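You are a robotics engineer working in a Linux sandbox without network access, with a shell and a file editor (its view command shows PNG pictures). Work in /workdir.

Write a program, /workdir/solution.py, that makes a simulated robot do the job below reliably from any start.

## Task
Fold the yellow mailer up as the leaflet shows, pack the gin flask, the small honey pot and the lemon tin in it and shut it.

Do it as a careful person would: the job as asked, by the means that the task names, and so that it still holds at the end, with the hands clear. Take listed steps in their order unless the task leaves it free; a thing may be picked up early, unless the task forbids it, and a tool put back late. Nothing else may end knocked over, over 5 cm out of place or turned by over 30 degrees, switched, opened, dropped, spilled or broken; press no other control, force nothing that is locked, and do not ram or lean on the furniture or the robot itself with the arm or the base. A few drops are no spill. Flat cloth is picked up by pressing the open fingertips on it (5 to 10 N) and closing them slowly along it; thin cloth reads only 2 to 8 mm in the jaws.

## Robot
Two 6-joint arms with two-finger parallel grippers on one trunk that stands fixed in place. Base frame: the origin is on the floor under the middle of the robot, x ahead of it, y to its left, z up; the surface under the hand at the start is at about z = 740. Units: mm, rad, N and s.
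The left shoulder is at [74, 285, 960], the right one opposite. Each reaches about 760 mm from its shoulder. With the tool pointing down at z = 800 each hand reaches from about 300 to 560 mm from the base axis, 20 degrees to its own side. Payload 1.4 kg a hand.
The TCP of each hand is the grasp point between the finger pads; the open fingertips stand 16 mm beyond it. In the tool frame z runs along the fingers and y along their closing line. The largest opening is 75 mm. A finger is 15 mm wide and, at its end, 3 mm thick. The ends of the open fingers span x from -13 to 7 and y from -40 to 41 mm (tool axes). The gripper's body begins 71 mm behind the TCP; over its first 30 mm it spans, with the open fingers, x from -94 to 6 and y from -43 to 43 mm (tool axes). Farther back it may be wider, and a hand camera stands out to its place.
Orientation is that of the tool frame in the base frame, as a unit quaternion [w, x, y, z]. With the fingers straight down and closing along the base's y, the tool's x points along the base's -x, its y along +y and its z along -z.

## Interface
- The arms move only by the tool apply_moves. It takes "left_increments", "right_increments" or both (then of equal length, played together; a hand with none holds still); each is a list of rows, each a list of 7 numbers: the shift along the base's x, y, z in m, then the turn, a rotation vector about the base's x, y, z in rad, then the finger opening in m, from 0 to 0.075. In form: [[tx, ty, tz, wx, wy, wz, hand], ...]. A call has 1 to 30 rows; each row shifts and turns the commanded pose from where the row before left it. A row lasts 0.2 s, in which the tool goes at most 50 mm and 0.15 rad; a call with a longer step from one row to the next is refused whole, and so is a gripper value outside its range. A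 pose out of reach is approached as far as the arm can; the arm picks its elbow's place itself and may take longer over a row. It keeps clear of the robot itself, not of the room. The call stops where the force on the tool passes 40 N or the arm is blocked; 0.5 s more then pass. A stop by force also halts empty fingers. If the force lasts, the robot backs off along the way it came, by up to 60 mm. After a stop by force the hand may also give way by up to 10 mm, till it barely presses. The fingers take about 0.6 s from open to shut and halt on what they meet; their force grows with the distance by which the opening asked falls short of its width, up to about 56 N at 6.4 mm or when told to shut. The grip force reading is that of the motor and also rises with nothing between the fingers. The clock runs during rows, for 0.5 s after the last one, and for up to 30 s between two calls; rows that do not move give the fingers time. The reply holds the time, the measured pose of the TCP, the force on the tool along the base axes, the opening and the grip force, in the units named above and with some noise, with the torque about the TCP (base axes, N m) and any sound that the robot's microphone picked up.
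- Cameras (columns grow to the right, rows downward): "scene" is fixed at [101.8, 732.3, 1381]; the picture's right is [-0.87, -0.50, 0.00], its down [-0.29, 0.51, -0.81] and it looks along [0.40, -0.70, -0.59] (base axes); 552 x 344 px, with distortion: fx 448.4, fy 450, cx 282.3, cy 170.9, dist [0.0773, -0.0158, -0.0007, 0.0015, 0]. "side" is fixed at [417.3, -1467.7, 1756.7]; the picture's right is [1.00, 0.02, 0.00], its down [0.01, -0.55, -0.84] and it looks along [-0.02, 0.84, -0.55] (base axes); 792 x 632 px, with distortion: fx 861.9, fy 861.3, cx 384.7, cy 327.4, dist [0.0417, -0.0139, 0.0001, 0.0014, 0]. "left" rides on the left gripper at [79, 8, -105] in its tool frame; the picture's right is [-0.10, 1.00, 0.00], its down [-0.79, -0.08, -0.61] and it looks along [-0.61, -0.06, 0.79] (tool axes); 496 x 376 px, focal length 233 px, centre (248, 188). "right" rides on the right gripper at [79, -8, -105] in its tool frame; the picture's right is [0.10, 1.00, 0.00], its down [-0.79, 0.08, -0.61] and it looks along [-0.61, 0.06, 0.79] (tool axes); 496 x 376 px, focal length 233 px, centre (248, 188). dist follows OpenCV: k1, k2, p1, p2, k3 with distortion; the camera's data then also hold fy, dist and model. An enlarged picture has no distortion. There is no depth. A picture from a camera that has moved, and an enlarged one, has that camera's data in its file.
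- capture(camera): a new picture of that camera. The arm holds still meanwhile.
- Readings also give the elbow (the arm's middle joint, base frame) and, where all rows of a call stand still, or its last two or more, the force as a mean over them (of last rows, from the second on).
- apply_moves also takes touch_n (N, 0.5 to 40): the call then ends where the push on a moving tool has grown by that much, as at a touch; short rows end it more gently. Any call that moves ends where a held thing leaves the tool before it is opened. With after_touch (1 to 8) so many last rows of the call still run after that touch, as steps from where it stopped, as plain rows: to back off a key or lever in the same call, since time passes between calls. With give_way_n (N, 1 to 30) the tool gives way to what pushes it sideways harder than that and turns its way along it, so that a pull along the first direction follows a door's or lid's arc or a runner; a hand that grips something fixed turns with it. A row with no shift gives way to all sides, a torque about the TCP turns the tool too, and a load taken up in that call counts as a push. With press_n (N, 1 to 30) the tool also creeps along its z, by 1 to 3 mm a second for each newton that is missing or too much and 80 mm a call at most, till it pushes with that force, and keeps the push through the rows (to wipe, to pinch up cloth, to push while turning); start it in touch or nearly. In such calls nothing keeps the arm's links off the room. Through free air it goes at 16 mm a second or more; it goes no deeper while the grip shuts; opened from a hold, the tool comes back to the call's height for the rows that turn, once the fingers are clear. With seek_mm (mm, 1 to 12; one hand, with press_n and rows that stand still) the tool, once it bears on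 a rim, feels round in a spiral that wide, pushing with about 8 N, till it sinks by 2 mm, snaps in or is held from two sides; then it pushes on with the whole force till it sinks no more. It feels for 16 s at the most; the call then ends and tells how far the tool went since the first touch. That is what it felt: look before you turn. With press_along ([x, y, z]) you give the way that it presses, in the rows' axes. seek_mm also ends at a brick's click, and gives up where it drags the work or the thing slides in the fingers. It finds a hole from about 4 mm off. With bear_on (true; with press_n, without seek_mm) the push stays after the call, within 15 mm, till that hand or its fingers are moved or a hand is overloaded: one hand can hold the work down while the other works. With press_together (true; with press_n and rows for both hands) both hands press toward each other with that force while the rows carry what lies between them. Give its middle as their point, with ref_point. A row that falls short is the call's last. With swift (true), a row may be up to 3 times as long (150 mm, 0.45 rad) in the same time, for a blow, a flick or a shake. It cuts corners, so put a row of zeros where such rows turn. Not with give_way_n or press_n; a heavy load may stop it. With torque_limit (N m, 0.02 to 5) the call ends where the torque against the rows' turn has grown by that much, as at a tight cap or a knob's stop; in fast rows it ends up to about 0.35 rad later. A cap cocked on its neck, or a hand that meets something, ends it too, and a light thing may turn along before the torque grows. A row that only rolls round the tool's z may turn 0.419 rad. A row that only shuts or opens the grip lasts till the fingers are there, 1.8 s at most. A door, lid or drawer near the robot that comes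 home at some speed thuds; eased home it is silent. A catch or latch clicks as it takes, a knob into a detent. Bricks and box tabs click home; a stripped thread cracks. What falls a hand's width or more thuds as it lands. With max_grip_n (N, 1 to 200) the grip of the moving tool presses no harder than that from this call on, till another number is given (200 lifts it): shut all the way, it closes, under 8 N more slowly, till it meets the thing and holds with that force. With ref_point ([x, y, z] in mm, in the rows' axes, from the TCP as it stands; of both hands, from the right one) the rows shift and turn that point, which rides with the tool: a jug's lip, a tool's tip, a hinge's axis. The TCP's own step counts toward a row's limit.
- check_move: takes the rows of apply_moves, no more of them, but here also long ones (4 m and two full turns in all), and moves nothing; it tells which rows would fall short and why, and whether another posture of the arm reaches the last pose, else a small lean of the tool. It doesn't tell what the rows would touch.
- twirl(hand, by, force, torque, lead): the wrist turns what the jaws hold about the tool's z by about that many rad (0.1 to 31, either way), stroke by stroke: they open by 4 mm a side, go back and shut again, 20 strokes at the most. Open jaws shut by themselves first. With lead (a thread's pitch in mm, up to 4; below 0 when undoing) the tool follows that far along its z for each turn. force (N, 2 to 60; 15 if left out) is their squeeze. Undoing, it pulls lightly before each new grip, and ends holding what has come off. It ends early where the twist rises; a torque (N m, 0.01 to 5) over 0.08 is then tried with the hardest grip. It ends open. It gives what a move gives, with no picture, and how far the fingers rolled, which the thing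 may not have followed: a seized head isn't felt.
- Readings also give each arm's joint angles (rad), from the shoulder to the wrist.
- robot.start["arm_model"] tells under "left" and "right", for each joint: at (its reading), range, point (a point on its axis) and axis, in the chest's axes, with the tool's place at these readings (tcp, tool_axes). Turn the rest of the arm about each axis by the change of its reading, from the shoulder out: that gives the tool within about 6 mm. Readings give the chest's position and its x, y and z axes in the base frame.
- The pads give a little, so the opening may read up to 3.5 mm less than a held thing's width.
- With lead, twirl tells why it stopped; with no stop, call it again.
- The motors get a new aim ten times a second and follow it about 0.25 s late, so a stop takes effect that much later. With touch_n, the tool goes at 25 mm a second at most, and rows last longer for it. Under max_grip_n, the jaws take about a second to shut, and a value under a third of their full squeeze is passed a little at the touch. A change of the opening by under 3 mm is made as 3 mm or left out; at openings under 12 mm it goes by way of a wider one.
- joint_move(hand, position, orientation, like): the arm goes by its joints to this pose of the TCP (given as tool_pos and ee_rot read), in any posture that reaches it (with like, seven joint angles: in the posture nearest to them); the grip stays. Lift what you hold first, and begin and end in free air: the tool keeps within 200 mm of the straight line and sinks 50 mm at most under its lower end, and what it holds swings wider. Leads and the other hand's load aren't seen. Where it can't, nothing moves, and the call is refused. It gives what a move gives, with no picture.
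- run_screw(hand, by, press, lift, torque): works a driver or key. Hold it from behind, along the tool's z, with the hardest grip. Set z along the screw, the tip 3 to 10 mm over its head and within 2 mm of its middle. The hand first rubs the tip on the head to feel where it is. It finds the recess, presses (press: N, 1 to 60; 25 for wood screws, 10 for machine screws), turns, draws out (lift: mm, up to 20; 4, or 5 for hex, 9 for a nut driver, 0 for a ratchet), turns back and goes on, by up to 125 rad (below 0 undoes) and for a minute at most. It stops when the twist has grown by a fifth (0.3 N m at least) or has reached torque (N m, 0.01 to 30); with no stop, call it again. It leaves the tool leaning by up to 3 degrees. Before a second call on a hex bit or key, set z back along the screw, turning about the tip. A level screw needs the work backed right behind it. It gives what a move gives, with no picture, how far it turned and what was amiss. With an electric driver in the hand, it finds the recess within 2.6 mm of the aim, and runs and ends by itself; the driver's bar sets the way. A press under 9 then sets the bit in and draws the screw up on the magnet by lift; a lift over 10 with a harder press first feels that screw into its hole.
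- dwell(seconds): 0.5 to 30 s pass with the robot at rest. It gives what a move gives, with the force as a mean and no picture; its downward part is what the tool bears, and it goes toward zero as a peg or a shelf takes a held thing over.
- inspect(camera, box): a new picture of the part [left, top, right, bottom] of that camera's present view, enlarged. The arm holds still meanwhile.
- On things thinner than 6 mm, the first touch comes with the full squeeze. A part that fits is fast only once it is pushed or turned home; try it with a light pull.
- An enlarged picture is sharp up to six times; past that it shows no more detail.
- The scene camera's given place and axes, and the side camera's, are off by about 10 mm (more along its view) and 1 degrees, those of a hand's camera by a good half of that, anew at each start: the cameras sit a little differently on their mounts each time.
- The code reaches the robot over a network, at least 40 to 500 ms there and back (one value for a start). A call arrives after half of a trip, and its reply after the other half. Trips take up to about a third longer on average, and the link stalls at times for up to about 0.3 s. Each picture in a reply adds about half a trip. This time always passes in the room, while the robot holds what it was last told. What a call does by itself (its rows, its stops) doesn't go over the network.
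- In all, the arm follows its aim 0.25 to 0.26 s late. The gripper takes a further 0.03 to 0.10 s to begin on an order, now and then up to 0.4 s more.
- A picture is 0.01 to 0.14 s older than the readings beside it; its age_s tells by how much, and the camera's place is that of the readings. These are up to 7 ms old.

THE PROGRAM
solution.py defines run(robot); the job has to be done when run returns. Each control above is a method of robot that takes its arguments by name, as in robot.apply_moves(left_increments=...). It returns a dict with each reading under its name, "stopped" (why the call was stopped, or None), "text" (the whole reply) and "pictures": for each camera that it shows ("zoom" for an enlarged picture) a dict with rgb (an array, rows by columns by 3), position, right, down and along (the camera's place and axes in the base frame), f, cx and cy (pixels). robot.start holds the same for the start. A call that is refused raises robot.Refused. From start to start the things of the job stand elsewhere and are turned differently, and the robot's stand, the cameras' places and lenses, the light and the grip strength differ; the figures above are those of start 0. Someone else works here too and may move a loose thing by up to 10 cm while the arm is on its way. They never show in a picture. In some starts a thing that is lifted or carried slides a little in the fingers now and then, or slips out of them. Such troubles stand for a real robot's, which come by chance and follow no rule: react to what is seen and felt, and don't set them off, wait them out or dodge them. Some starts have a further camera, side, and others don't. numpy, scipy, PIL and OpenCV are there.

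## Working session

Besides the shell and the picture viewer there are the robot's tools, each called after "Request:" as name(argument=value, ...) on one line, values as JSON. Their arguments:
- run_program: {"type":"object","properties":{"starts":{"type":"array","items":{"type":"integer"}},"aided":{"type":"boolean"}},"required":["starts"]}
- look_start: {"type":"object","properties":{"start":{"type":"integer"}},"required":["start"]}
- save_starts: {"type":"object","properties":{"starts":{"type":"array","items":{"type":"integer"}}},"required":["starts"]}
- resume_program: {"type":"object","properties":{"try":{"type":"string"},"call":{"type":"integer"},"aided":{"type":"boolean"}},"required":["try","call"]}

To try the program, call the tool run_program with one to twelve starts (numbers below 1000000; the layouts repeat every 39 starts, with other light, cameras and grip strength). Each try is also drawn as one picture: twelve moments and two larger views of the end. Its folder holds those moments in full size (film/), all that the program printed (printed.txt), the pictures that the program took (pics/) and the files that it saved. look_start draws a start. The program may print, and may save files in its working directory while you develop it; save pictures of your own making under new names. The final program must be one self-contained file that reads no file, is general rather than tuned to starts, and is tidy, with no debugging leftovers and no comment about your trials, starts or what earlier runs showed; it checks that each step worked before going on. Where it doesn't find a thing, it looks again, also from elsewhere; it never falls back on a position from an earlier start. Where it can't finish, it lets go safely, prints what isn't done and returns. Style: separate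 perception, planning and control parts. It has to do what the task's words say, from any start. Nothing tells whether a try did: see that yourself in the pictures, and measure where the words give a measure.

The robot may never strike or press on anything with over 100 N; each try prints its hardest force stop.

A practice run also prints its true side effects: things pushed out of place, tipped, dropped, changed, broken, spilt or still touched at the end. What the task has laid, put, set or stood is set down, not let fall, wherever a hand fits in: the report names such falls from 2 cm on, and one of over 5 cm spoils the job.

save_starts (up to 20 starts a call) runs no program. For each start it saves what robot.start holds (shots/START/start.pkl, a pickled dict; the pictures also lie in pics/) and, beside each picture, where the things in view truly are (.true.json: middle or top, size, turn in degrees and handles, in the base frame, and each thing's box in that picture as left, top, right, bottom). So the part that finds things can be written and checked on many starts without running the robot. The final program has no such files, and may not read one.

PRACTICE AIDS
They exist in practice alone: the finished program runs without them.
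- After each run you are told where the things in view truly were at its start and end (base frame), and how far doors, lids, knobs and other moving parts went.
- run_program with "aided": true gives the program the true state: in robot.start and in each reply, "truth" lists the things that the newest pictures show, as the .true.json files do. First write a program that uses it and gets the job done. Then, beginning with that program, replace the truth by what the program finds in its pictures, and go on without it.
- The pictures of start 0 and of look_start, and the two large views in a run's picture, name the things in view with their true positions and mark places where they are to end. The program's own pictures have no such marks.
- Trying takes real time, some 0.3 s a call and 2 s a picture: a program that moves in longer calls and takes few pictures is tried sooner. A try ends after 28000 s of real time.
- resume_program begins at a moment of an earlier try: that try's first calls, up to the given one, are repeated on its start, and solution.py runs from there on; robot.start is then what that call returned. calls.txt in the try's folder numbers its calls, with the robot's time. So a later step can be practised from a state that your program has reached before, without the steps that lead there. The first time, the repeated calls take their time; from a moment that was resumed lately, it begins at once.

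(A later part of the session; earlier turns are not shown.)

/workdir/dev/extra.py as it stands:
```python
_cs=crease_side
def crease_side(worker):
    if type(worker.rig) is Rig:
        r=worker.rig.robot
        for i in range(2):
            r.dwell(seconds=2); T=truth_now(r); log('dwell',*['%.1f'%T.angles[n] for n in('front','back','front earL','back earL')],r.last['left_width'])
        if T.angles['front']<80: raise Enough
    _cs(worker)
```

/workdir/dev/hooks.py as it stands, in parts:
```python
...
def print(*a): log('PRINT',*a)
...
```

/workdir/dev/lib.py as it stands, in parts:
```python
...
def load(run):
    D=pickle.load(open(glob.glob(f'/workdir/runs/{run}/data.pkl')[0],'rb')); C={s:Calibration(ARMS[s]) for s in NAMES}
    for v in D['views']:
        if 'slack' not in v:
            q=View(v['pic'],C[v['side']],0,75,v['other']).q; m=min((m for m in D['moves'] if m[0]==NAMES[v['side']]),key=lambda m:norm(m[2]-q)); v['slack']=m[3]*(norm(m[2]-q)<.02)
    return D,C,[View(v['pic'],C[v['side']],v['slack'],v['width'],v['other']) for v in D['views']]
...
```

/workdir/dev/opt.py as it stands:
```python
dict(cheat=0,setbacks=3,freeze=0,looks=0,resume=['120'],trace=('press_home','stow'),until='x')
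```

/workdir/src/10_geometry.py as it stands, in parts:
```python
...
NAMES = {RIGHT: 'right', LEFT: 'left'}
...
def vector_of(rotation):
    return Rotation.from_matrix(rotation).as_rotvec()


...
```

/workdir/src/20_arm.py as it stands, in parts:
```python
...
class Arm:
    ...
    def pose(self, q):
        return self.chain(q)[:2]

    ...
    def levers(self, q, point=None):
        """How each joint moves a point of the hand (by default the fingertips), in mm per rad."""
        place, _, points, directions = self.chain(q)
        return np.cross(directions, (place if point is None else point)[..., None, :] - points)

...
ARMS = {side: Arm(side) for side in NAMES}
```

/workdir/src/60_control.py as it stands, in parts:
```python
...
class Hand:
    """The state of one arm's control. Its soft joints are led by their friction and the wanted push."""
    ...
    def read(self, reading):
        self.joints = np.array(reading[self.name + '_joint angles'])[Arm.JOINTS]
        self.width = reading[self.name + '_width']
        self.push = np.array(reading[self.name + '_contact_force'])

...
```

Request:
resume_program(try="120_start3", call=571, aided=true)

```text
start 3: the program ran to its end; ended at 2111 s after 204 calls; force stops 0; side effects: none; picture: runs/121_start3/film.png
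truly, at the start (base frame, mm): yellow mailer middle [313.0, -54.0, 741.0], turned -86.0 degrees; gin flask middle [350.0, 309.0, 751.0], turned -67.0 degrees; yellow mailer inside top [317.0, -54.0, 743.0], turned -86.0 degrees; small honey pot middle [252.0, -378.0, 756.0], turned 10.0 degrees; lemon tin middle [386.0, -423.0, 749.0], turned 128.0 degrees; yellow mailer left outer wall middle [305.0, 68.0, 741.0], turned to -0.0 degrees (shut 90.0, open 0.0); yellow mailer left front ear middle [224.0, 54.0, 741.0], turned to -0.0 degrees (shut 90.0, open 0.0); yellow mailer front wall middle [230.0, -60.0, 741.0], turned to 0.0 degrees (shut 90.0, open 0.0); yellow mailer left wall top middle [303.0, 100.0, 741.0], turned to 0.0 degrees (shut 90.0, open 0.0); yellow mailer left back ear middle [387.0, 64.0, 741.0], turned to 0.0 degrees (shut 90.0, open 0.0); yellow mailer back wall middle [396.0, -49.0, 741.0], turned to -0.0 degrees (shut 90.0, open 0.0); yellow mailer left inner wall middle [301.0, 132.0, 741.0], turned to 0.0 degrees (shut 90.0, open 0.0); yellow mailer right front ear middle [239.0, -173.0, 741.0], turned to -0.0 degrees (shut 90.0, open 0.0); yellow mailer right outer wall middle [321.0, -177.0, 741.0], turned to -0.0 degrees (shut 90.0, open 0.0); yellow mailer right inner wall middle [325.0, -241.0, 741.0], turned to 0.0 degrees (shut 90.0, open 0.0); yellow mailer right wall top middle [323.0, -209.0, 741.0], turned to 0.0 degrees (shut 90.0, open 0.0)
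truly, at the end (base frame, mm): yellow mailer middle [426.0, -8.0, 741.0], turned -106.0 degrees; gin flask middle [452.0, 5.0, 754.0], turned 166.0 degrees; yellow mailer inside top [430.0, -9.0, 743.0], turned -106.0 degrees; small honey pot middle [410.0, 31.0, 759.0], turned -46.0 degrees; lemon tin middle [396.0, -37.0, 752.0], turned 98.0 degrees; yellow mailer right lid wing middle [401.0, -86.0, 814.0], turned to 89.0 degrees (shut 90.0, open 0.0); yellow mailer right wall top middle [402.0, -95.0, 800.0], turned to 81.8 degrees (shut 90.0, open 0.0); yellow mailer left lid wing middle [446.0, 72.0, 814.0], turned to 90.2 degrees (shut 90.0, open 0.0); yellow mailer tuck flap middle [387.0, 3.0, 838.0], turned to 103.9 degrees (shut 90.0, open 0.0); yellow mailer left wall top middle [451.0, 79.0, 800.0], turned to 82.3 degrees (shut 90.0, open 0.0); yellow mailer right outer wall middle [401.0, -98.0, 771.0], turned to 89.6 degrees (shut 90.0, open 0.0); yellow mailer right front ear middle [372.0, -86.0, 769.0], turned to 89.5 degrees (shut 90.0, open 0.0); yellow mailer right inner wall middle [403.0, -91.0, 772.0], turned to 97.4 degrees (shut 90.0, open 0.0); yellow mailer left front ear middle [421.0, 87.0, 769.0], turned to 89.5 degrees (shut 90.0, open 0.0); yellow mailer right back ear middle [430.0, -103.0, 769.0], turned to 89.5 degrees (shut 90.0, open 0.0); yellow mailer lid middle [436.0, -11.0, 831.0], turned to 52.4 degrees (shut 90.0, open 0.0)
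truly, parts that move: yellow mailer left outer wall turns from 90 (shut) to 0 (open) degrees: -0 at the start, -0 to 90.5 on the way, 89.6 at the end; yellow mailer left front ear turns from 90 (shut) to 0 (open) degrees: -0 at the start, -0 to 172 on the way, 89.5 at the end; yellow mailer front wall turns from 90 (shut) to 0 (open) degrees: 0 at the start, -0.1 to 92.6 on the way, 89.3 at the end; yellow mailer left wall top turns from 90 (shut) to 0 (open) degrees: 0 at the start, 0 to 99.4 on the way, 82.3 at the end; yellow mailer left back ear turns from 90 (shut) to 0 (open) degrees: 0 at the start, 0 to 172 on the way, 89.5 at the end; yellow mailer back wall turns from 90 (shut) to 0 (open) degrees: -0 at the start, -0.3 to 91.3 on the way, 91.1 at the end; yellow mailer left inner wall turns from 90 (shut) to 0 (open) degrees: 0 at the start, 0 to 105.8 on the way, 96.9 at the end; yellow mailer right front ear turns from 90 (shut) to 0 (open) degrees: -0 at the start, -0 to 172 on the way, 89.5 at the end
```

```bash
cd /workdir && cat runs/121_start3/log.txt | sed 's/front=[89].*iR=[0-9]*//;s/flask.*//' | cut -c1-130; cat > dev/c6.py <<'EOF'
exec(open('/workdir/dev/lib.py').read())
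np.set_printoptions(precision=2)
D=pickle.load(open('/workdir/runs/121_start3/data.pkl','rb'))['cmd']
for side in NAMES:
  for free in True,False:
    X_,Y_=[],[]
    for n,k,f,c,j,F,T,*_ in D:
        if k==side and f==free:
            a=ARMS[k]; p,R=a.pose(j); tcp=p-16*R[:,2]; L=a.levers(j,tcp); ax=np.array([vector_of(a.pose(j+1e-4*e)[1]@R.T)/1e-4 for e in np.eye(6)])
            X_.append((L@F+ax@np.array(T)*1000)/Hand.STIFFNESS*1000); Y_.append((c-j)*1000)
    X_,Y_=np.array(X_),np.array(Y_)
    print(side,free,len(X_),'slope',np.array([np.polyfit(X_[:,i],Y_[:,i],1)[0] for i in range(6)]),'sdY',Y_.std(0),'res',np.array([np.std(Y_[:,i]-np.polyval(np.polyfit(X_[:,i],Y_[:,i],1),X_[:,i])) for i in range(6)]))
EOF
python3 dev/c6.py
```

```text
RESUME /workdir/runs/120_start3/s571.pkl 0.0020
571 DO slide_by_side s=-1 e=-1 p=46 p=[402.   0. -90.] 0.1s
 587 v3 STOCK q0.87 [400.  -3. -91.] err[-0.4 -3.   0.2]  | lid=1 tuck=-0 wR=1 wL=1 
587 DO twist_wings  0.1s
 608 v7 STOCK q0.88 [403.  -4. -89.] err[-0.1 -3.7  0.2] wL=45/40 | lid=1 tuck=-0 wR=42 wL=40 
608 DO fold_tuck s=1 s=35 0.1s
 647 v12 STOCK q0.86 [403.  -2. -88.] err[ 1.  -4.4  0.2] wR=47/41 | lid=0 tuck=103 wR=41 wL=40 
647 DO fold_wing s=1 0.1s
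 669 v16 STOCK q0.88 [404.  -0. -88.] err[ 0.3 -3.7  0.4]  | lid=1 tuck=96 wR=95 wL=40 
669 DO fold_wing s=-1 0.1s
 693 v20 STOCK q0.87 [405.  -1. -87.] err[-0.3 -2.9  0.1]  | lid=1 tuck=87 wR=94 wL=94 
693 DO slide_by_side s=1 e=1 p=46 p=[ 412.  -10. -107.] 0.2s
  697 v21 look pinch_side r q0.58/292 d[ 3.4 -0.9  0.2] tip[0. 0. 0.] err[ 3.  -3.8  0.2] 
 712 v25 STOCK q0.85 [ 412.   -7. -107.] err[ 2.6 -3.3  0.2]  | lid=1 tuck=87 wR=94 wL=94 
712 DO shut_lid s=1 s=32 0.2s
  726 v27 look square_win l q0.46/184 d[-8.3  0.1 -1.3] tip[0. 0. 0.] err[-0.4  0.   1.4] 
  . 770 press_ho l -36,-24,57 lag 9,-2,2 w0.0 box -3,6,1  wR=89 feL=90 beL=90 oL=90 tL=82 iL=97 wL=90
  . 771 press_ho l -30,-26,107 lag 4,0,3 w0.0  lid=62 tuck=104
 775 v32 STOCK q0.73 [ 417.   -5. -105.] err[ 2.3 -4.3  0.2] lid=88/52 tuck=85/104 | lid=52 tuck=104 wR=89 wL=90 
PRINT The mailer is folded, packed and shut.
END calls 775 cpu 6 clock None
1 True 35 slope [-0.13  0.04 -0.44  0.01  0.07 -0.27] sdY [ 4.81 12.21 11.05 10.92  7.5   8.97] res [ 4.7  12.2   6.99 10.9   7.28  7.77]
1 False 52 slope [-0.55 -0.74 -0.64  0.01 -0.27 -0.2 ] sdY [ 6.44 15.93 13.14 13.83 13.23  9.09] res [ 5.02 11.59  7.51 13.82 10.95  8.54]
-1 True 32 slope [-0.13 -0.43 -0.38 -0.01  0.09 -0.17] sdY [ 4.9   9.9   8.43 10.24  7.95  6.68] res [ 4.83  8.81  6.08 10.21  7.6   6.28]
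-1 False 35 slope [-0.6  -0.8  -0.73 -0.14 -0.32 -0.2 ] sdY [ 5.54 15.8  12.34 15.57 12.16  6.53] res [ 4.39  9.2   6.33 14.23 10.38  6.24]
```

```bash
cd /workdir; grep -n "press_ho\|lower_lid\|shut_lid" runs/121_start3/log.txt | cut -c1-170 | head -60; wc -l src/*.py
```

```text
15:712 DO shut_lid s=1 s=32 0.2s
17:  . 770 press_ho l -36,-24,57 lag 9,-2,2 w0.0 box -3,6,1 front=89 back=91 lid=91 tuck=92 feR=90 beR=90 oR=90 tR=82 iR=97 wR=89 feL=90 beL=90 oL=90 tL=82 iL=97 wL=90
18:  . 771 press_ho l -30,-26,107 lag 4,0,3 w0.0  lid=62 tuck=104
   116 src/10_geometry.py
   112 src/20_arm.py
   164 src/30_mailer.py
   382 src/40_vision.py
    54 src/42_track.py
   149 src/45_find.py
   385 src/50_plan.py
   431 src/60_control.py
   101 src/70_survey.py
    51 src/72_things.py
    96 src/74_flat.py
   162 src/76_walls.py
    61 src/78_pack.py
   163 src/80_lid.py
   212 src/90_job.py
  2639 total
```

```bash
cd /workdir; cat src/80_lid.py
```

```text
# ======================================================================================
# Skills: creasing the wings and the tuck flap, and shutting the lid
# ======================================================================================

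LID_CREASE = vec(0, 54, 58)
RELEASE_ANGLE = 68


def pinch_wing(stance):
    def aim():
        return on_wing(stance.angle('wing'), stance.angle('lid'), max(12, stance.angle('wing')), width=40)

    stance.approach(lambda: aim().back(50), {'wing': 5})
    stance.move(aim(), step=12)
    stance.pinch(0.8, 5.5, 'a wing')
    stance.expect({'wing': max(12, stance.angle('wing'))})


def twist_wings(rig):
    """Crease both wings at once, so that the twists cancel and the tray stays put."""
    stances = Stance(rig, RIGHT), Stance(rig, LEFT)
    for stance in stances:
        pinch_wing(stance)
    together(rig, {stance: [on_wing(fold, stance.angle('lid')) for fold, in between([[stance.angle('wing')], [88], [55]], (6, 3))]
                   for stance in stances}, step=8)
    for stance in stances:
        stance.release(26, 45)
        stance.expect({'wing': 43})


def fold_wing(rig, side):
    """Squeeze a creased wing against the lid, so far that it springs back to stand just past square."""
    worker, holder = Stance(rig, side), Stance(rig, -side)
    pinch_side(holder)
    holder.move(Goal(force=-5 * Z))

    def aim():
        return round_wing(worker.angle('wing') - 13, worker.angle('lid'), 12)

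    worker.approach(lambda: aim().moved(38 * X), {'wing': 5}, 2, exact=False)
    worker.move(aim(), free=True)
    rig.settle(side)
    start, lid = worker.angle('wing'), worker.angle('lid')
    worker.move(*[round_wing(fold, lid, np.interp(fold, (125, 165), (14, CARD / 2)),
                             force=-np.interp(fold, (45, 90, 135, 165), (0, 2.5, 2.5, 1)) * X)
                  for fold in np.linspace(start, 165, 9)], step=8)
    worker.pinch(2.8, 14, 'the folded wing')
    worker.move(*[round_wing(fold, lid, 6, force=NO_FORCE) for fold in (160, 140, 120, 100)],
                round_wing(80, lid, 8).moved(40 * X), step=10)
    worker.expect({'wing': 92})
    holder.release(30, 45)


def pinch_tuck_flat(worker, slant):
    """Fold the creased tuck flap right over and pinch it to the lid. The push runs through the lid's crease, so the lid stays up."""
    def aim():
        return round_tuck(min(90, worker.angle('tuck')) - 18, worker.angle('lid'), 16, slant)

    worker.approach(lambda: aim().back(35), {'tuck': 5, 'lid': 4}, 2, exact=False)
    worker.move(aim(), free=True)
    worker.rig.settle(worker.side)
    start, lid = worker.angle('tuck'), worker.angle('lid')
    way = unit(about(X, lid) @ vec(0, 0.3, -1))
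    force = worker.follow([(round_tuck(fold, lid, np.interp(fold, (100, 140), (12, 3)), slant), way)
                           for fold in np.arange(start, 145, 14)], most=10)
    worker.move(*[round_tuck(fold, lid, CARD / 2, slant, force=force * share * way) for fold, share in ((155, 1), (170, 0.6))], step=6)
    worker.pinch(2.8, 14, 'the folded tuck flap')
    worker.expect({'tuck': 170})


def open_tuck(worker, slant):
    """Let the pinched tuck flap spring back."""
    lid = worker.angle('lid')
    worker.move(*[round_tuck(fold, lid, 8, slant, force=NO_FORCE) for fold in (160, 140, 120, 100)], step=10)
    worker.move(round_tuck(80, lid, 12, slant).back(35))
    worker.expect({'tuck': 97})


def fold_tuck(rig, side, slant):
    """Twist the tuck flap over and squeeze it flat, while the other hand steadies the lid by a wing."""
    worker, holder = Stance(rig, side), Stance(rig, -side)
    pinch_wing(holder)

    def aim():
        return on_tuck(worker.angle('tuck'), worker.angle('lid'), max(22, worker.angle('tuck')), width=50)

    if worker.angle('tuck') < 38:
        worker.approach(lambda: aim().moved((0, -8, 35)), shift=2)
        worker.move(aim(), step=12)
        worker.pinch(0.8, 5.5, 'the tuck flap')
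        keys = (45, -3), (70, -8), (96, -14), (78, -7), (60, 0)
        together(rig, {worker: [on_tuck(*key) for key in keys], holder: [on_wing(holder.angle('wing'), lid) for _, lid in keys]}, step=8)
        worker.release(50, 45)
        worker.expect({'tuck': 44, 'lid': 0})
    pinch_tuck_flat(worker, slant)
    open_tuck(worker, slant)
    holder.release(26, 45)


def square_wing(stance):
    """Set a wing square: farther out it lands on the side wall, farther in the tuck flap lands on it."""
    def aim():
        return on_wing(90, stance.angle('lid'), at=(104, 160), slant=76, width=36)

    stance.approach(lambda: aim().back(55))
    stance.move(aim(), step=12)
    stance.pinch(0.8, 5.5, 'a wing')
    stance.release(20, 55)


def lower_lid(worker, slant):
    """Swing the pinched lid down in stages. If a wing catches on a side wall, raise it again."""
    held, start = worker.now.moved(-worker.lag()), worker.angle('lid')

    def swing(begin, end):
        worker.move(*[held.swung(LID_CREASE, X, lid - start, force=-np.interp(lid, (20, 60), (5, 1)) * Z)
                      for lid in np.linspace(begin, end, 4)[1:]], step=6, hold=1)

    stages = [start] + [lid for lid in (34, 46, 57) if lid > start + 5] + [RELEASE_ANGLE]
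    for begin, end in zip(stages, stages[1:]):
        swing(begin, end)
        if worker.lag()[2] < -12:
            swing(end, 0)
            worker.rig.expect(worker.rig.world.mailer.bent({'lid': 0, 'wingR': 60, 'wingL': 60}))
            open_tuck(worker, slant)
            raise Setback('a wing caught on a side wall')
    worker.expect({'lid': RELEASE_ANGLE})


def press_home(presser):
    presser.move(*[on_lid(lid, weight=weight) for lid, weight in ((78, 3), (85, 5), (90, 7), (92, 12))], step=5, hold=3)
    blocked = presser.lag()[2] < -9
    presser.move(on_lid(90), on_lid(45 if blocked else 90, 50), step=10)
    presser.expect({'lid': 47 if blocked else 90, 'tuck': 100 if blocked else 90})
    presser.rig.require(not blocked, 'the tuck flap does not go in')


def shut_lid(rig, side, slant):
    """Lower the lid with the tuck flap pinched to it; the other hand keeps it down while the flap springs in behind the front wall."""
    worker, presser = Stance(rig, side), Stance(rig, -side)
    square_wing(worker)
    square_wing(presser)
    pinch_side(presser)
    presser.move(Goal(force=-5 * Z))
    pinch_tuck_flat(worker, slant)
    presser.release(30, 45)
    rest(rig, -side)
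    lower_lid(worker, slant)
    presser.approach(lambda: on_lid(RELEASE_ANGLE, 30, x=45), {'lid': 4}, 4)
    presser.move(on_lid(RELEASE_ANGLE, 6, x=45), on_lid(RELEASE_ANGLE, weight=2, x=45), step=6)
    worker.move(Goal(width=14, force=NO_FORCE), hold=2)
    worker.move(worker.now.back(30, width=20), worker.now.back(70), step=6)
    worker.expect({'tuck': 105})
    rest(rig, side)
    press_home(presser)


def press_lid(rig, side):
    presser = Stance(rig, side)
    presser.approach(lambda: on_lid(presser.angle('lid'), 35), {'lid': 5}, 2)
    press_home(presser)
```

```bash
cd /workdir; cat runs/121_start3/log.txt | cut -c1-200 | head -40; ls runs/121_start3 runs/121_start3/film; tail -30 runs/121_start3/printed.txt | cut -c1-300
```

```text
RESUME /workdir/runs/120_start3/s571.pkl 0.0020
571 DO slide_by_side s=-1 e=-1 p=46 p=[402.   0. -90.] 0.1s
 587 v3 STOCK q0.87 [400.  -3. -91.] err[-0.4 -3.   0.2]  | lid=1 tuck=-0 wR=1 wL=1 flask[-24.  25.  12.]y-0 pot[-36. -22.  18.] tin[ 36. -17.  10.]
587 DO twist_wings  0.1s
 608 v7 STOCK q0.88 [403.  -4. -89.] err[-0.1 -3.7  0.2] wL=45/40 | lid=1 tuck=-0 wR=42 wL=40 flask[-23.  24.  12.]y1 pot[-35. -24.  18.] tin[ 37. -18.  10.]
608 DO fold_tuck s=1 s=35 0.1s
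 647 v12 STOCK q0.86 [403.  -2. -88.] err[ 1.  -4.4  0.2] wR=47/41 | lid=0 tuck=103 wR=41 wL=40 flask[-22.  22.  12.]y3 pot[-35. -26.  18.] tin[ 37. -20.  10.]
647 DO fold_wing s=1 0.1s
 669 v16 STOCK q0.88 [404.  -0. -88.] err[ 0.3 -3.7  0.4]  | lid=1 tuck=96 wR=95 wL=40 flask[-22.  22.  12.]y3 pot[-35. -26.  18.] tin[ 37. -20.  10.]
669 DO fold_wing s=-1 0.1s
 693 v20 STOCK q0.87 [405.  -1. -87.] err[-0.3 -2.9  0.1]  | lid=1 tuck=87 wR=94 wL=94 flask[-20.  23.  12.]y3 pot[-33. -27.  18.] tin[ 36. -19.  10.]
693 DO slide_by_side s=1 e=1 p=46 p=[ 412.  -10. -107.] 0.2s
  697 v21 look pinch_side r q0.58/292 d[ 3.4 -0.9  0.2] tip[0. 0. 0.] err[ 3.  -3.8  0.2] 
 712 v25 STOCK q0.85 [ 412.   -7. -107.] err[ 2.6 -3.3  0.2]  | lid=1 tuck=87 wR=94 wL=94 flask[-20.  21.  12.]y3 pot[-33. -29.  18.] tin[ 37. -20.  10.]
712 DO shut_lid s=1 s=32 0.2s
  726 v27 look square_win l q0.46/184 d[-8.3  0.1 -1.3] tip[0. 0. 0.] err[-0.4  0.   1.4] 
  . 770 press_ho l -36,-24,57 lag 9,-2,2 w0.0 box -3,6,1 front=89 back=91 lid=91 tuck=92 feR=90 beR=90 oR=90 tR=82 iR=97 wR=89 feL=90 beL=90 oL=90 tL=82 iL=97 wL=90
  . 771 press_ho l -30,-26,107 lag 4,0,3 w0.0  lid=62 tuck=104
 775 v32 STOCK q0.73 [ 417.   -5. -105.] err[ 2.3 -4.3  0.2] lid=88/52 tuck=85/104 | lid=52 tuck=104 wR=89 wL=90 flask[-20.  21.  12.]y2 pot[-33. -26.  18.] tin[ 36. -21.  10.]
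PRINT The mailer is folded, packed and shut.
END calls 775 cpu 6 clock None
runs/121_start3:
calls.txt
data.pkl
film
film.png
log.txt
pics
printed.txt
s571.pkl
s587.pkl
s608.pkl
s647.pkl
s669.pkl
s693.pkl
s712.pkl
solution.py

runs/121_start3/film:
00_0s.png
01_61s.png
02_117s.png
03_210s.png
04_342s.png
05_478s.png
06_737s.png
07_961s.png
08_1188s.png
09_1468s.png
10_1721s.png
11_2111s.png
```

```bash
cd /workdir; ls runs | grep -E "^09[0-5]"; cat dev/hooks.py
```

```text
090_start0
091_start0
092_start0
093_start26
093_start31
094_start12
094_start20
094_start23
094_start3
094_start33
094_start35
094_start38
094_start7
095_start12
095_start38
095_start7
exec(open('/workdir/dev/truth.py').read())
LOG=[None]; DATA={'views':[],'moves':[],'fits':[]}; DEV={'tf':None}
OPT=eval(open('/workdir/dev/opt.py').read())
def log(*a):
    if LOG[0] is None: LOG[0]=open('log.txt','w')
    print_(*a,file=LOG[0],flush=True)
import builtins; print_=builtins.print
def print(*a): log('PRINT',*a)
class Spy:
    def __init__(s,r): s.r=r; s.start=r.start; s.Refused=r.Refused; s.last=r.start; s.n=0; s.truth={}; s.fresh={}; s.note(r.start)
    def note(s,r): s.fresh={t['name']:t for t in r.get('truth',[])}; s.truth.update(s.fresh)
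    def __getattr__(s,k):
        def f(**kw):
            s.n+=1; r=getattr(s.r,k)(**kw); s.last=r; s.note(r)
            if r.get('stopped') or 'short by' in r['text']: log(s.n,'STOP',(r['stopped'] or '')[8:75],[l[l.rfind('('):] for l in r['text'].split('\n') if 'short by' in l][:1],caller()); DATA['moves'].append((r['text'],r['left_joint angles'],r['right_joint angles'],r['left_width'],r['right_width']))
            for l in r['text'].split('\n'):
                if l.startswith('heard'): log(s.n,l)
            return r
        return f
def caller():
    return '<'.join(f'{f.name}:{f.lineno}' for f in traceback.extract_stack()[::-1] if f.name in globals() and f.name not in('caller','run','view','look','log','together','play','_run') and f.name[0]!='<')[:70]
def ab(n): return {'front ear':'fe','back ear':'be','outer':'o','top':'t','inner':'i','wing':'w'}.get(n[:-1],n[:-1])+n[-1]
def truth_now(spy):
    T=spy.truth
    if 'yellow mailer' not in T or DEV['tf'] is None: return None
    M=true_mailer(T); F=spy.fresh; num=0j
    for n,t in F.items():
        if n in SHORT and PANELS[SHORT[n]][0]=='base': num+=complex(t['pivot'][0]-M.x,t['pivot'][1]-M.y)*complex(*PANELS[SHORT[n]][1][:2]).conjugate()
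    if abs(num): M.yaw+=0.5*wrap(np.degrees(np.angle(num))-M.yaw)
    p=DEV['tf'](M.centre); return M.at(p[0],p[1],M.yaw+DEV['dy'])
def compare(rig,tol=5):
    T=truth_now(rig.robot); M=rig.world.mailer
    if T is None: return ''
    fresh={SHORT[n] for n in rig.robot.fresh if n in SHORT}
    return 'err%s '%np.r_[T.local(M.centre)[:2],wrap(M.yaw-T.yaw)]+' '.join(f'{ab(n)}={M.angles[n]:.0f}/{T.angles[n]:.0f}' for n in CREASES if n in fresh and abs(M.angles[n]-T.angles[n])>tol)
def state(rig,names=None):
    T=truth_now(rig.robot)
    if T is None: T=rig.world.mailer
    return ' '.join(f'{ab(n)}={a:.0f}' for n,a in T.angles.items() if (abs(a)>2.5 if names is None else ab(n) in names))
def cheat(rig):
    T=truth_now(rig.robot)
    if T is not None and OPT.get('cheat'):
        rig.world.mailer.angles.update({SHORT[n]:t['now'] for n,t in rig.robot.fresh.items() if n in SHORT})
        if OPT['cheat']>1: rig.world.mailer=rig.world.mailer.at(*T.pose)
_view=Rig.view
def view(s,side,picture=None):
    picture=picture or s.robot.capture(camera=NAMES[side])['pictures'][NAMES[side]]
    v=_view(s,side,picture); T=truth_now(s.robot); M=s.world.mailer
    pic={k:(cv2.imencode('.png',a)[1] if k=='rgb' else a) for k,a in picture.items()}
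    DATA['views'].append(dict(side=side,pic=pic,width=v.width,slack=s.hands[side].slack.copy(),other=v.obstacles,T=T and (*T.pose,T.angles),M=M and (*M.pose,dict(M.angles)),
        things={n:(t.x,t.y,t.yaw,t.floor) for n,t in s.world.things.items()},tt={n:(*DEV['tf'](s.robot.truth[t]['centre']),s.robot.truth[t]['yaw']+90+DEV['dy'],s.robot.truth[t].get('tilt')) for n,t in TN.items() if T and t in s.robot.truth},
        cal=s.hands[side].calibration.value.copy(),n=s.robot.n,who=caller())); return v
Rig.view=view
_Fit=Fit.__init__
def fit_init(s,*a,**k): _Fit(s,*a,**k); DEV['fit']=s
Fit.__init__=fit_init
_look=Rig.look
def look(s,side,unsure,shift=3.,free=False):
    before=s.world.mailer; tip=s.hands[side].tip()
    try: _look(s,side,unsure,shift,free)
    finally:
        f=DEV['fit']; log(f"  {s.robot.n} v{len(DATA['views'])-1} look {caller().split('<')[0].split(':')[0][:10]} {NAMES[side][0]} q{f.quality:.2f}/{f.expected} d{np.r_[before.local(f.mailer.centre)[:2],wrap(f.mailer.yaw-before.yaw)]} tip{(s.hands[side].tip()-tip)@before.turn}",compare(s)) if OPT.get('looks',1) or f.quality<.6 else 0; cheat(s)
Rig.look=look
_play=Rig.play
def play(s,plans,goals,hold,free,options):
    _play(s,plans,goals,hold,free,options); st=[f for f in traceback.extract_stack()[::-1] if f.name in globals() and f.name not in('play','together')]
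    DATA.setdefault('cmd',[]).extend((s.robot.n,k,free,h.command.copy(),h.joints.copy(),h.push,s.robot.last[h.name+'_wrist_torque'],h.goal.force,h.goal.place-h.tip(),st[0].name) for k,h in s.hands.items() if k in plans)
    if any(f.name==OPT.get('stop') for f in st): raise Enough
    if (st[0].name in OPT.get('trace',())) and not free:
        M=s.world.mailer; T=truth_now(s.robot) or M; old=DEV.setdefault('ang',{}); ch={n:a for n,a in T.angles.items() if abs(a-old.get(n,0))>=1.5}; old.update(ch)
        box=np.r_[M.local(T.centre)[:2],wrap(T.yaw-M.yaw)]; mv=norm(box-old.get('box',0))>2
        if mv: old['box']=box
        I=lambda v:','.join('%.0f'%a for a in v)
        log('  .',s.robot.n,st[0].name[:8],*[f"{NAMES[k][0]} {I(M.local(s.hands[k].tip()))} lag {I((s.hands[k].goal.place-s.hands[k].tip())@M.turn)} w{s.hands[k].width:.1f}" for k in plans],'box '+I(box) if mv else '',*[f'{ab(n)}={a:.0f}' for n,a in ch.items()])
        if OPT.get('shot')==s.robot.n: pass
Rig.play=play
_calibrate=calibrate
def calibrate(m,views):
    m=_calibrate(m,views); spy=DEV['spy']
    if m and 'yellow mailer' in spy.truth:
        T=true_mailer(spy.truth,True); DEV['frame']=(m.centre,T.centre,m.yaw-T.yaw); frame()
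    return m
def frame():
    a,b,dy=DEV['frame']; DEV['dy']=dy; DEV['tf']=lambda p:a+about(Z,dy)@(vec(*p)-b)
def describe(k): return k.func.__name__+' '+' '.join(f'{a[0]}={np.round(b[-1]) if a=="poses" else np.round([b.x,b.y]) if a=="target" else np.round(b) if isinstance(b,(tuple,float)) else b}' for a,b in k.keywords.items())
def save(rig):
    w=rig.world; d=dict(mailer=(*w.mailer.pose,w.mailer.angles,w.mailer.locked),things=[vars(t) for t in w.things.values()],fixtures=[vars(b) for b in w.fixtures],counter=w.counter,done=w.packed,frame=DEV.get('frame'),truth=rig.robot.truth,
        hands={s:({k:v for k,v in vars(h).items() if k not in('arm','calibration','goal')},vars(h.goal),(h.calibration.value,h.calibration.information)) for s,h in rig.hands.items()},base=DEV.get('base',0))
    pickle.dump(d,open(f's{rig.robot.n}.pkl','wb')); DATA['world']=d
def restore(rig,f):
    d=pickle.load(open(f,'rb')); rig.world=World(Mailer(*d['mailer']),{t['name']:Thing(**t) for t in d['things']},[Block(**b) for b in d['fixtures']],d['counter'],d['done'])
    if len(d['mailer'])==4: rig.world.mailer.locked=tuple(e for e,m in ENDS.items() if d['mailer'][3]['top'+m]+d['mailer'][3]['inner'+m]>160)
    for s,(a,g,c) in d['hands'].items(): h=rig.hands[s]; vars(h).update(a); h.goal=Goal(**g); h.calibration.value,h.calibration.information=c
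    rig.robot.truth={**d['truth'],**rig.robot.truth}
    if d['frame']: DEV['frame']=d['frame']; frame()
class Enough(BaseException): pass
_plan=plan
def plan(rig,work):
    save(rig); t=time.process_time()
    if work.name==OPT.get('until') or DEV.get('setbacks',0)>=OPT.get('setbacks',99): raise Enough
    k=_plan(rig,work); log(f'{rig.robot.n} DO',describe(k),'%.1fs'%(time.process_time()-t)); return k
_survey=survey
def survey(rig):
    if rig.robot.start['clock']>5:
        import glob
        def off(f):
            try: d=pickle.load(open(f,'rb'))
            except Exception: return 9
            return sum(norm(d['hands'][k][0]['joints']-rig.hands[k].joints) for k in NAMES)
        f=min([f for r in OPT['resume'] for f in glob.glob(f'/workdir/runs/{r}*/s*.pkl')],key=off); log('RESUME',f,'%.4f'%off(f))
        restore(rig,f); rig.robot.n=int(f.split('/s')[-1][:-4])
    else:
        _survey(rig); w=rig.world; log(rig.robot.n,'SURVEY',w.mailer.pose,vec(*w.counter),[(b.centre-b.turn@b.half)[:2] for b in w.fixtures[1:]],things(rig))
def things(rig):
    T=rig.robot.truth
    return ' '.join(f"{n}:{t.foot[:2].round()}"+(f"e{norm((t.foot-DEV['tf'](T[TN[n]]['centre']))[:2]):.0f}" if DEV['tf'] and TN[n] in T else '') for n,t in rig.world.things.items())
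def inbox(rig):
    T=truth_now(rig.robot); U=rig.robot.truth
    return ' '.join(f"{n}{T.local(DEV['tf'](U[TN[n]]['centre'])).round()}"+(f"y{wrap(U[TN[n]]['yaw']+90+DEV['dy']-T.yaw):.0f}" if n=='flask' else '')+('' if TN[n] in rig.robot.fresh else '?') for n in rig.world.packed) if T else ''
_take_stock=take_stock
def take_stock(rig):
    _take_stock(rig); f=DEV['fit']; log(f" {rig.robot.n} v{len(DATA['views'])-1} STOCK q{f.quality:.2f}",rig.world.mailer.pose.round(),compare(rig),'|',state(rig,None if len(rig.world.mailer.locked)<2 else ('lid','tuck','wR','wL')),inbox(rig)); cheat(rig)
_let_go=let_go
def let_go(rig):
    DEV['setbacks']=DEV.get('setbacks',0)+1; log('   at',[f'{f.name}:{f.lineno}' for f in traceback.extract_tb(sys.exc_info()[2])][1:5],state(rig))
    if DEV['setbacks']>=OPT.get('setbacks',99) and OPT.get('freeze'): raise Enough
    _let_go(rig)
if OPT.get("extra"): exec(open("/workdir/dev/extra.py").read())
_run=run
def run(robot):
    t=time.process_time(); spy=DEV['spy']=Spy(robot)
    try: _run(spy)
    except Enough: pass
    except Exception: log(traceback.format_exc()[-1500:])
    log('END calls',spy.n,'cpu %.0f'%(time.process_time()-t),'clock',spy.last.get('clock')); pickle.dump(DATA,open('data.pkl','wb'))
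```

```bash
cd /workdir; cat runs/092_start0/printed.txt | tail -20 | cut -c1-250;  cat runs/092_start0/log.txt 2>/dev/null | tail -20 | cut -c1-250
```

```text
1 top r to [ -0.  -22.5  91.3] at [ -0.1 -22.5  90.3] F [1. 1. 3.] w 0.0 box [0. 0.] -0.1 lid=74.9 tuck=101.0 wingR=88.6 wingL=88.7
2 80 r to [  0.  -27.5  73.9] at [  1.7 -28.7  71.5] F [0. 1. 4.] w 0.0 box [0. 0.] -0.1 lid=82.3 tuck=96.5 wingR=88.7 wingL=88.7
3 86 r to [ -0.  -28.7  65.3] at [  1.7 -30.   61.7] F [0. 2. 4.] w 0.0 box [0. 0.] -0.1 lid=88.7 tuck=90.9 wingR=88.9 wingL=88.9
4 90 r to [  0.  -29.   59.5] at [  2.3 -30.2  57.3] F [-1.  1.  7.] w 0.0 box [0. 0.] -0.1 lid=91.2 tuck=88.3 wingR=88.9 wingL=89.0
5 92 r to [ -0.  -29.   56.6] at [  2.4 -30.8  56.5] F [-1.  1. 14.] w 0.0 box [0. 0.] -0.1 lid=91.3 tuck=88.3 wingR=88.9 wingL=89.0
6 92 r to [ -0.  -29.   56.6] at [  3.1 -31.2  55.7] F [-1.  1. 18.] w 0.0 box [0. 0.] -0.1 lid=91.3 tuck=88.3 wingR=88.9 wingL=89.0
7 off r to [ -0. -29. 118.] at [  1.5 -28.8 118.7] F [ 1.  1. -3.] w 0.0 box [0. 0.] -0.1 lid=91.3 tuck=88.3 wingR=88.9 wingL=89.0
10 end r to [354.9 -45.2 258.5] at [356.5 -43.6 257.1] F [-2. -4. -3.] w 0.0 box [0. 0.] 0.0 wingL=89.0 lid=91.3 tuck=88.3
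MARK shut call 10
[{'name': 'yellow mailer left lid wing', 'centre': [391.0, 86.0, 776.0], 'handles': [[381.0, 86.0, 756.0]], 'moves': 'turns', 'axis': [-1.0, 0.03, -0.04], 'pivot': [392.0, 85.0, 797.0], 'now': 89.0, 'shut_open': [90.0, 0.0]}, {'name': 'yellow mailer 
```

View /workdir/runs/121_start3/film.png

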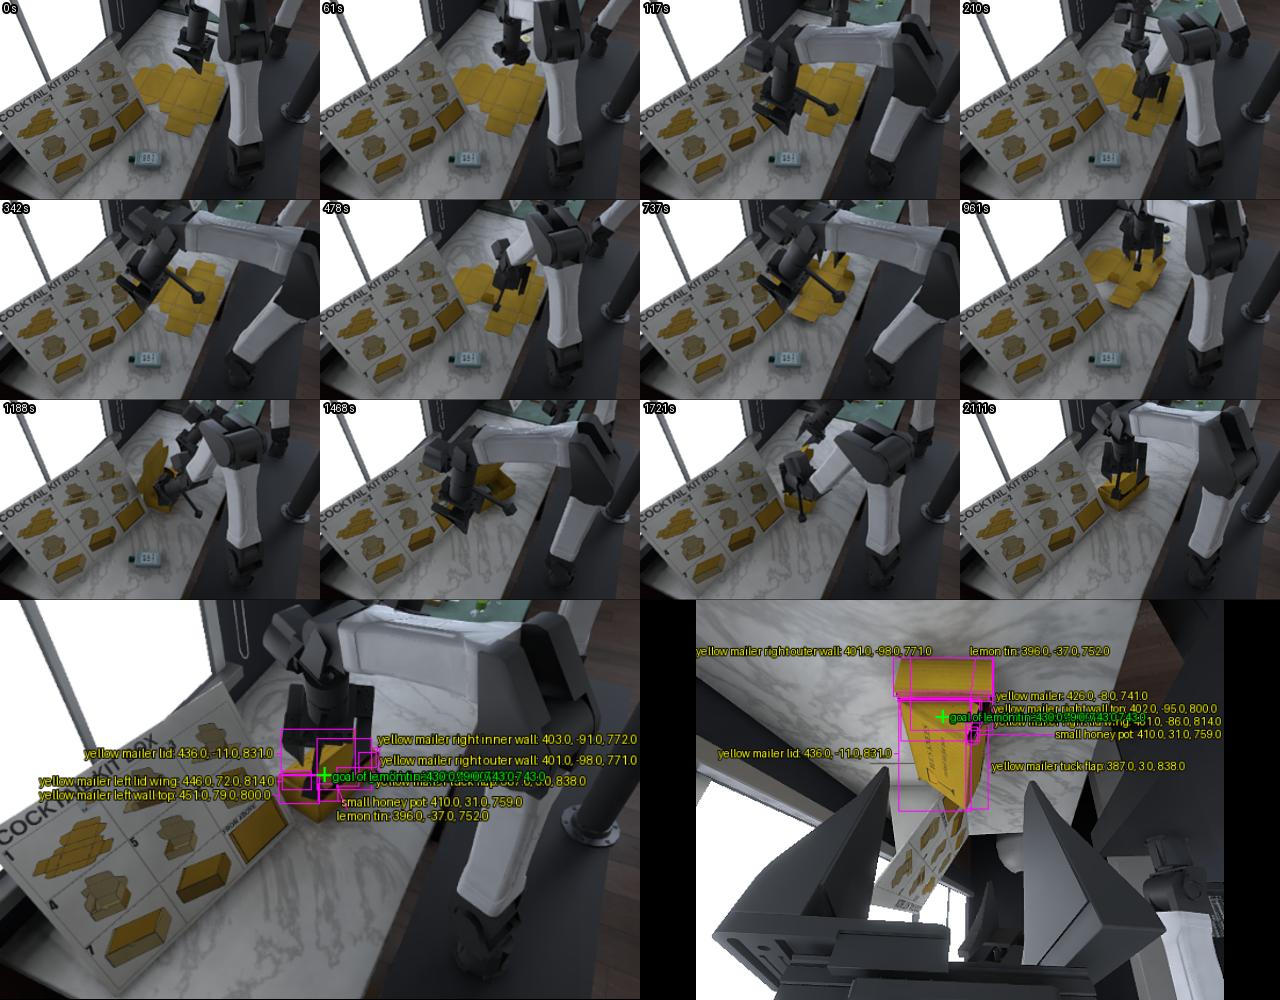

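```bash
cd /workdir; ls runs/092_start0; tail -14 runs/092_start0/calls.txt | cut -c1-260; grep -n "heard" runs/092_start0/printed.txt runs/091_start0/printed.txt | head; tail -12 runs/121_start3/calls.txt | cut -c1-260; tail -25 runs/091_start0/printed.txt | cut -c1-200
```

```text
calls.txt
film
film.png
hist.pkl
log.txt
pics
printed.txt
shut.pkl
solution.py
382 701.5 s apply_moves
383 704.3 s apply_moves
384 707.7 s apply_moves
385 707.9 s inspect
386 712.4 s apply_moves
387 714.2 s apply_moves
388 715.6 s apply_moves
389 717.0 s apply_moves
390 718.3 s apply_moves
391 719.5 s apply_moves
392 722.9 s apply_moves
393 729.6 s apply_moves
394 732.4 s apply_moves
395 732.5 s inspect
764 2073.1 s apply_moves
765 2074.7 s apply_moves
766 2078.1 s apply_moves
767 2085.1 s apply_moves
768 2092.1 s apply_moves
769 2094.4 s apply_moves
770 2098.2 s apply_moves
771 2100.8 s apply_moves
772 2104.7 s apply_moves
773 2109.9 s apply_moves
774 2110.3 s capture
775 2111.0 s capture
```

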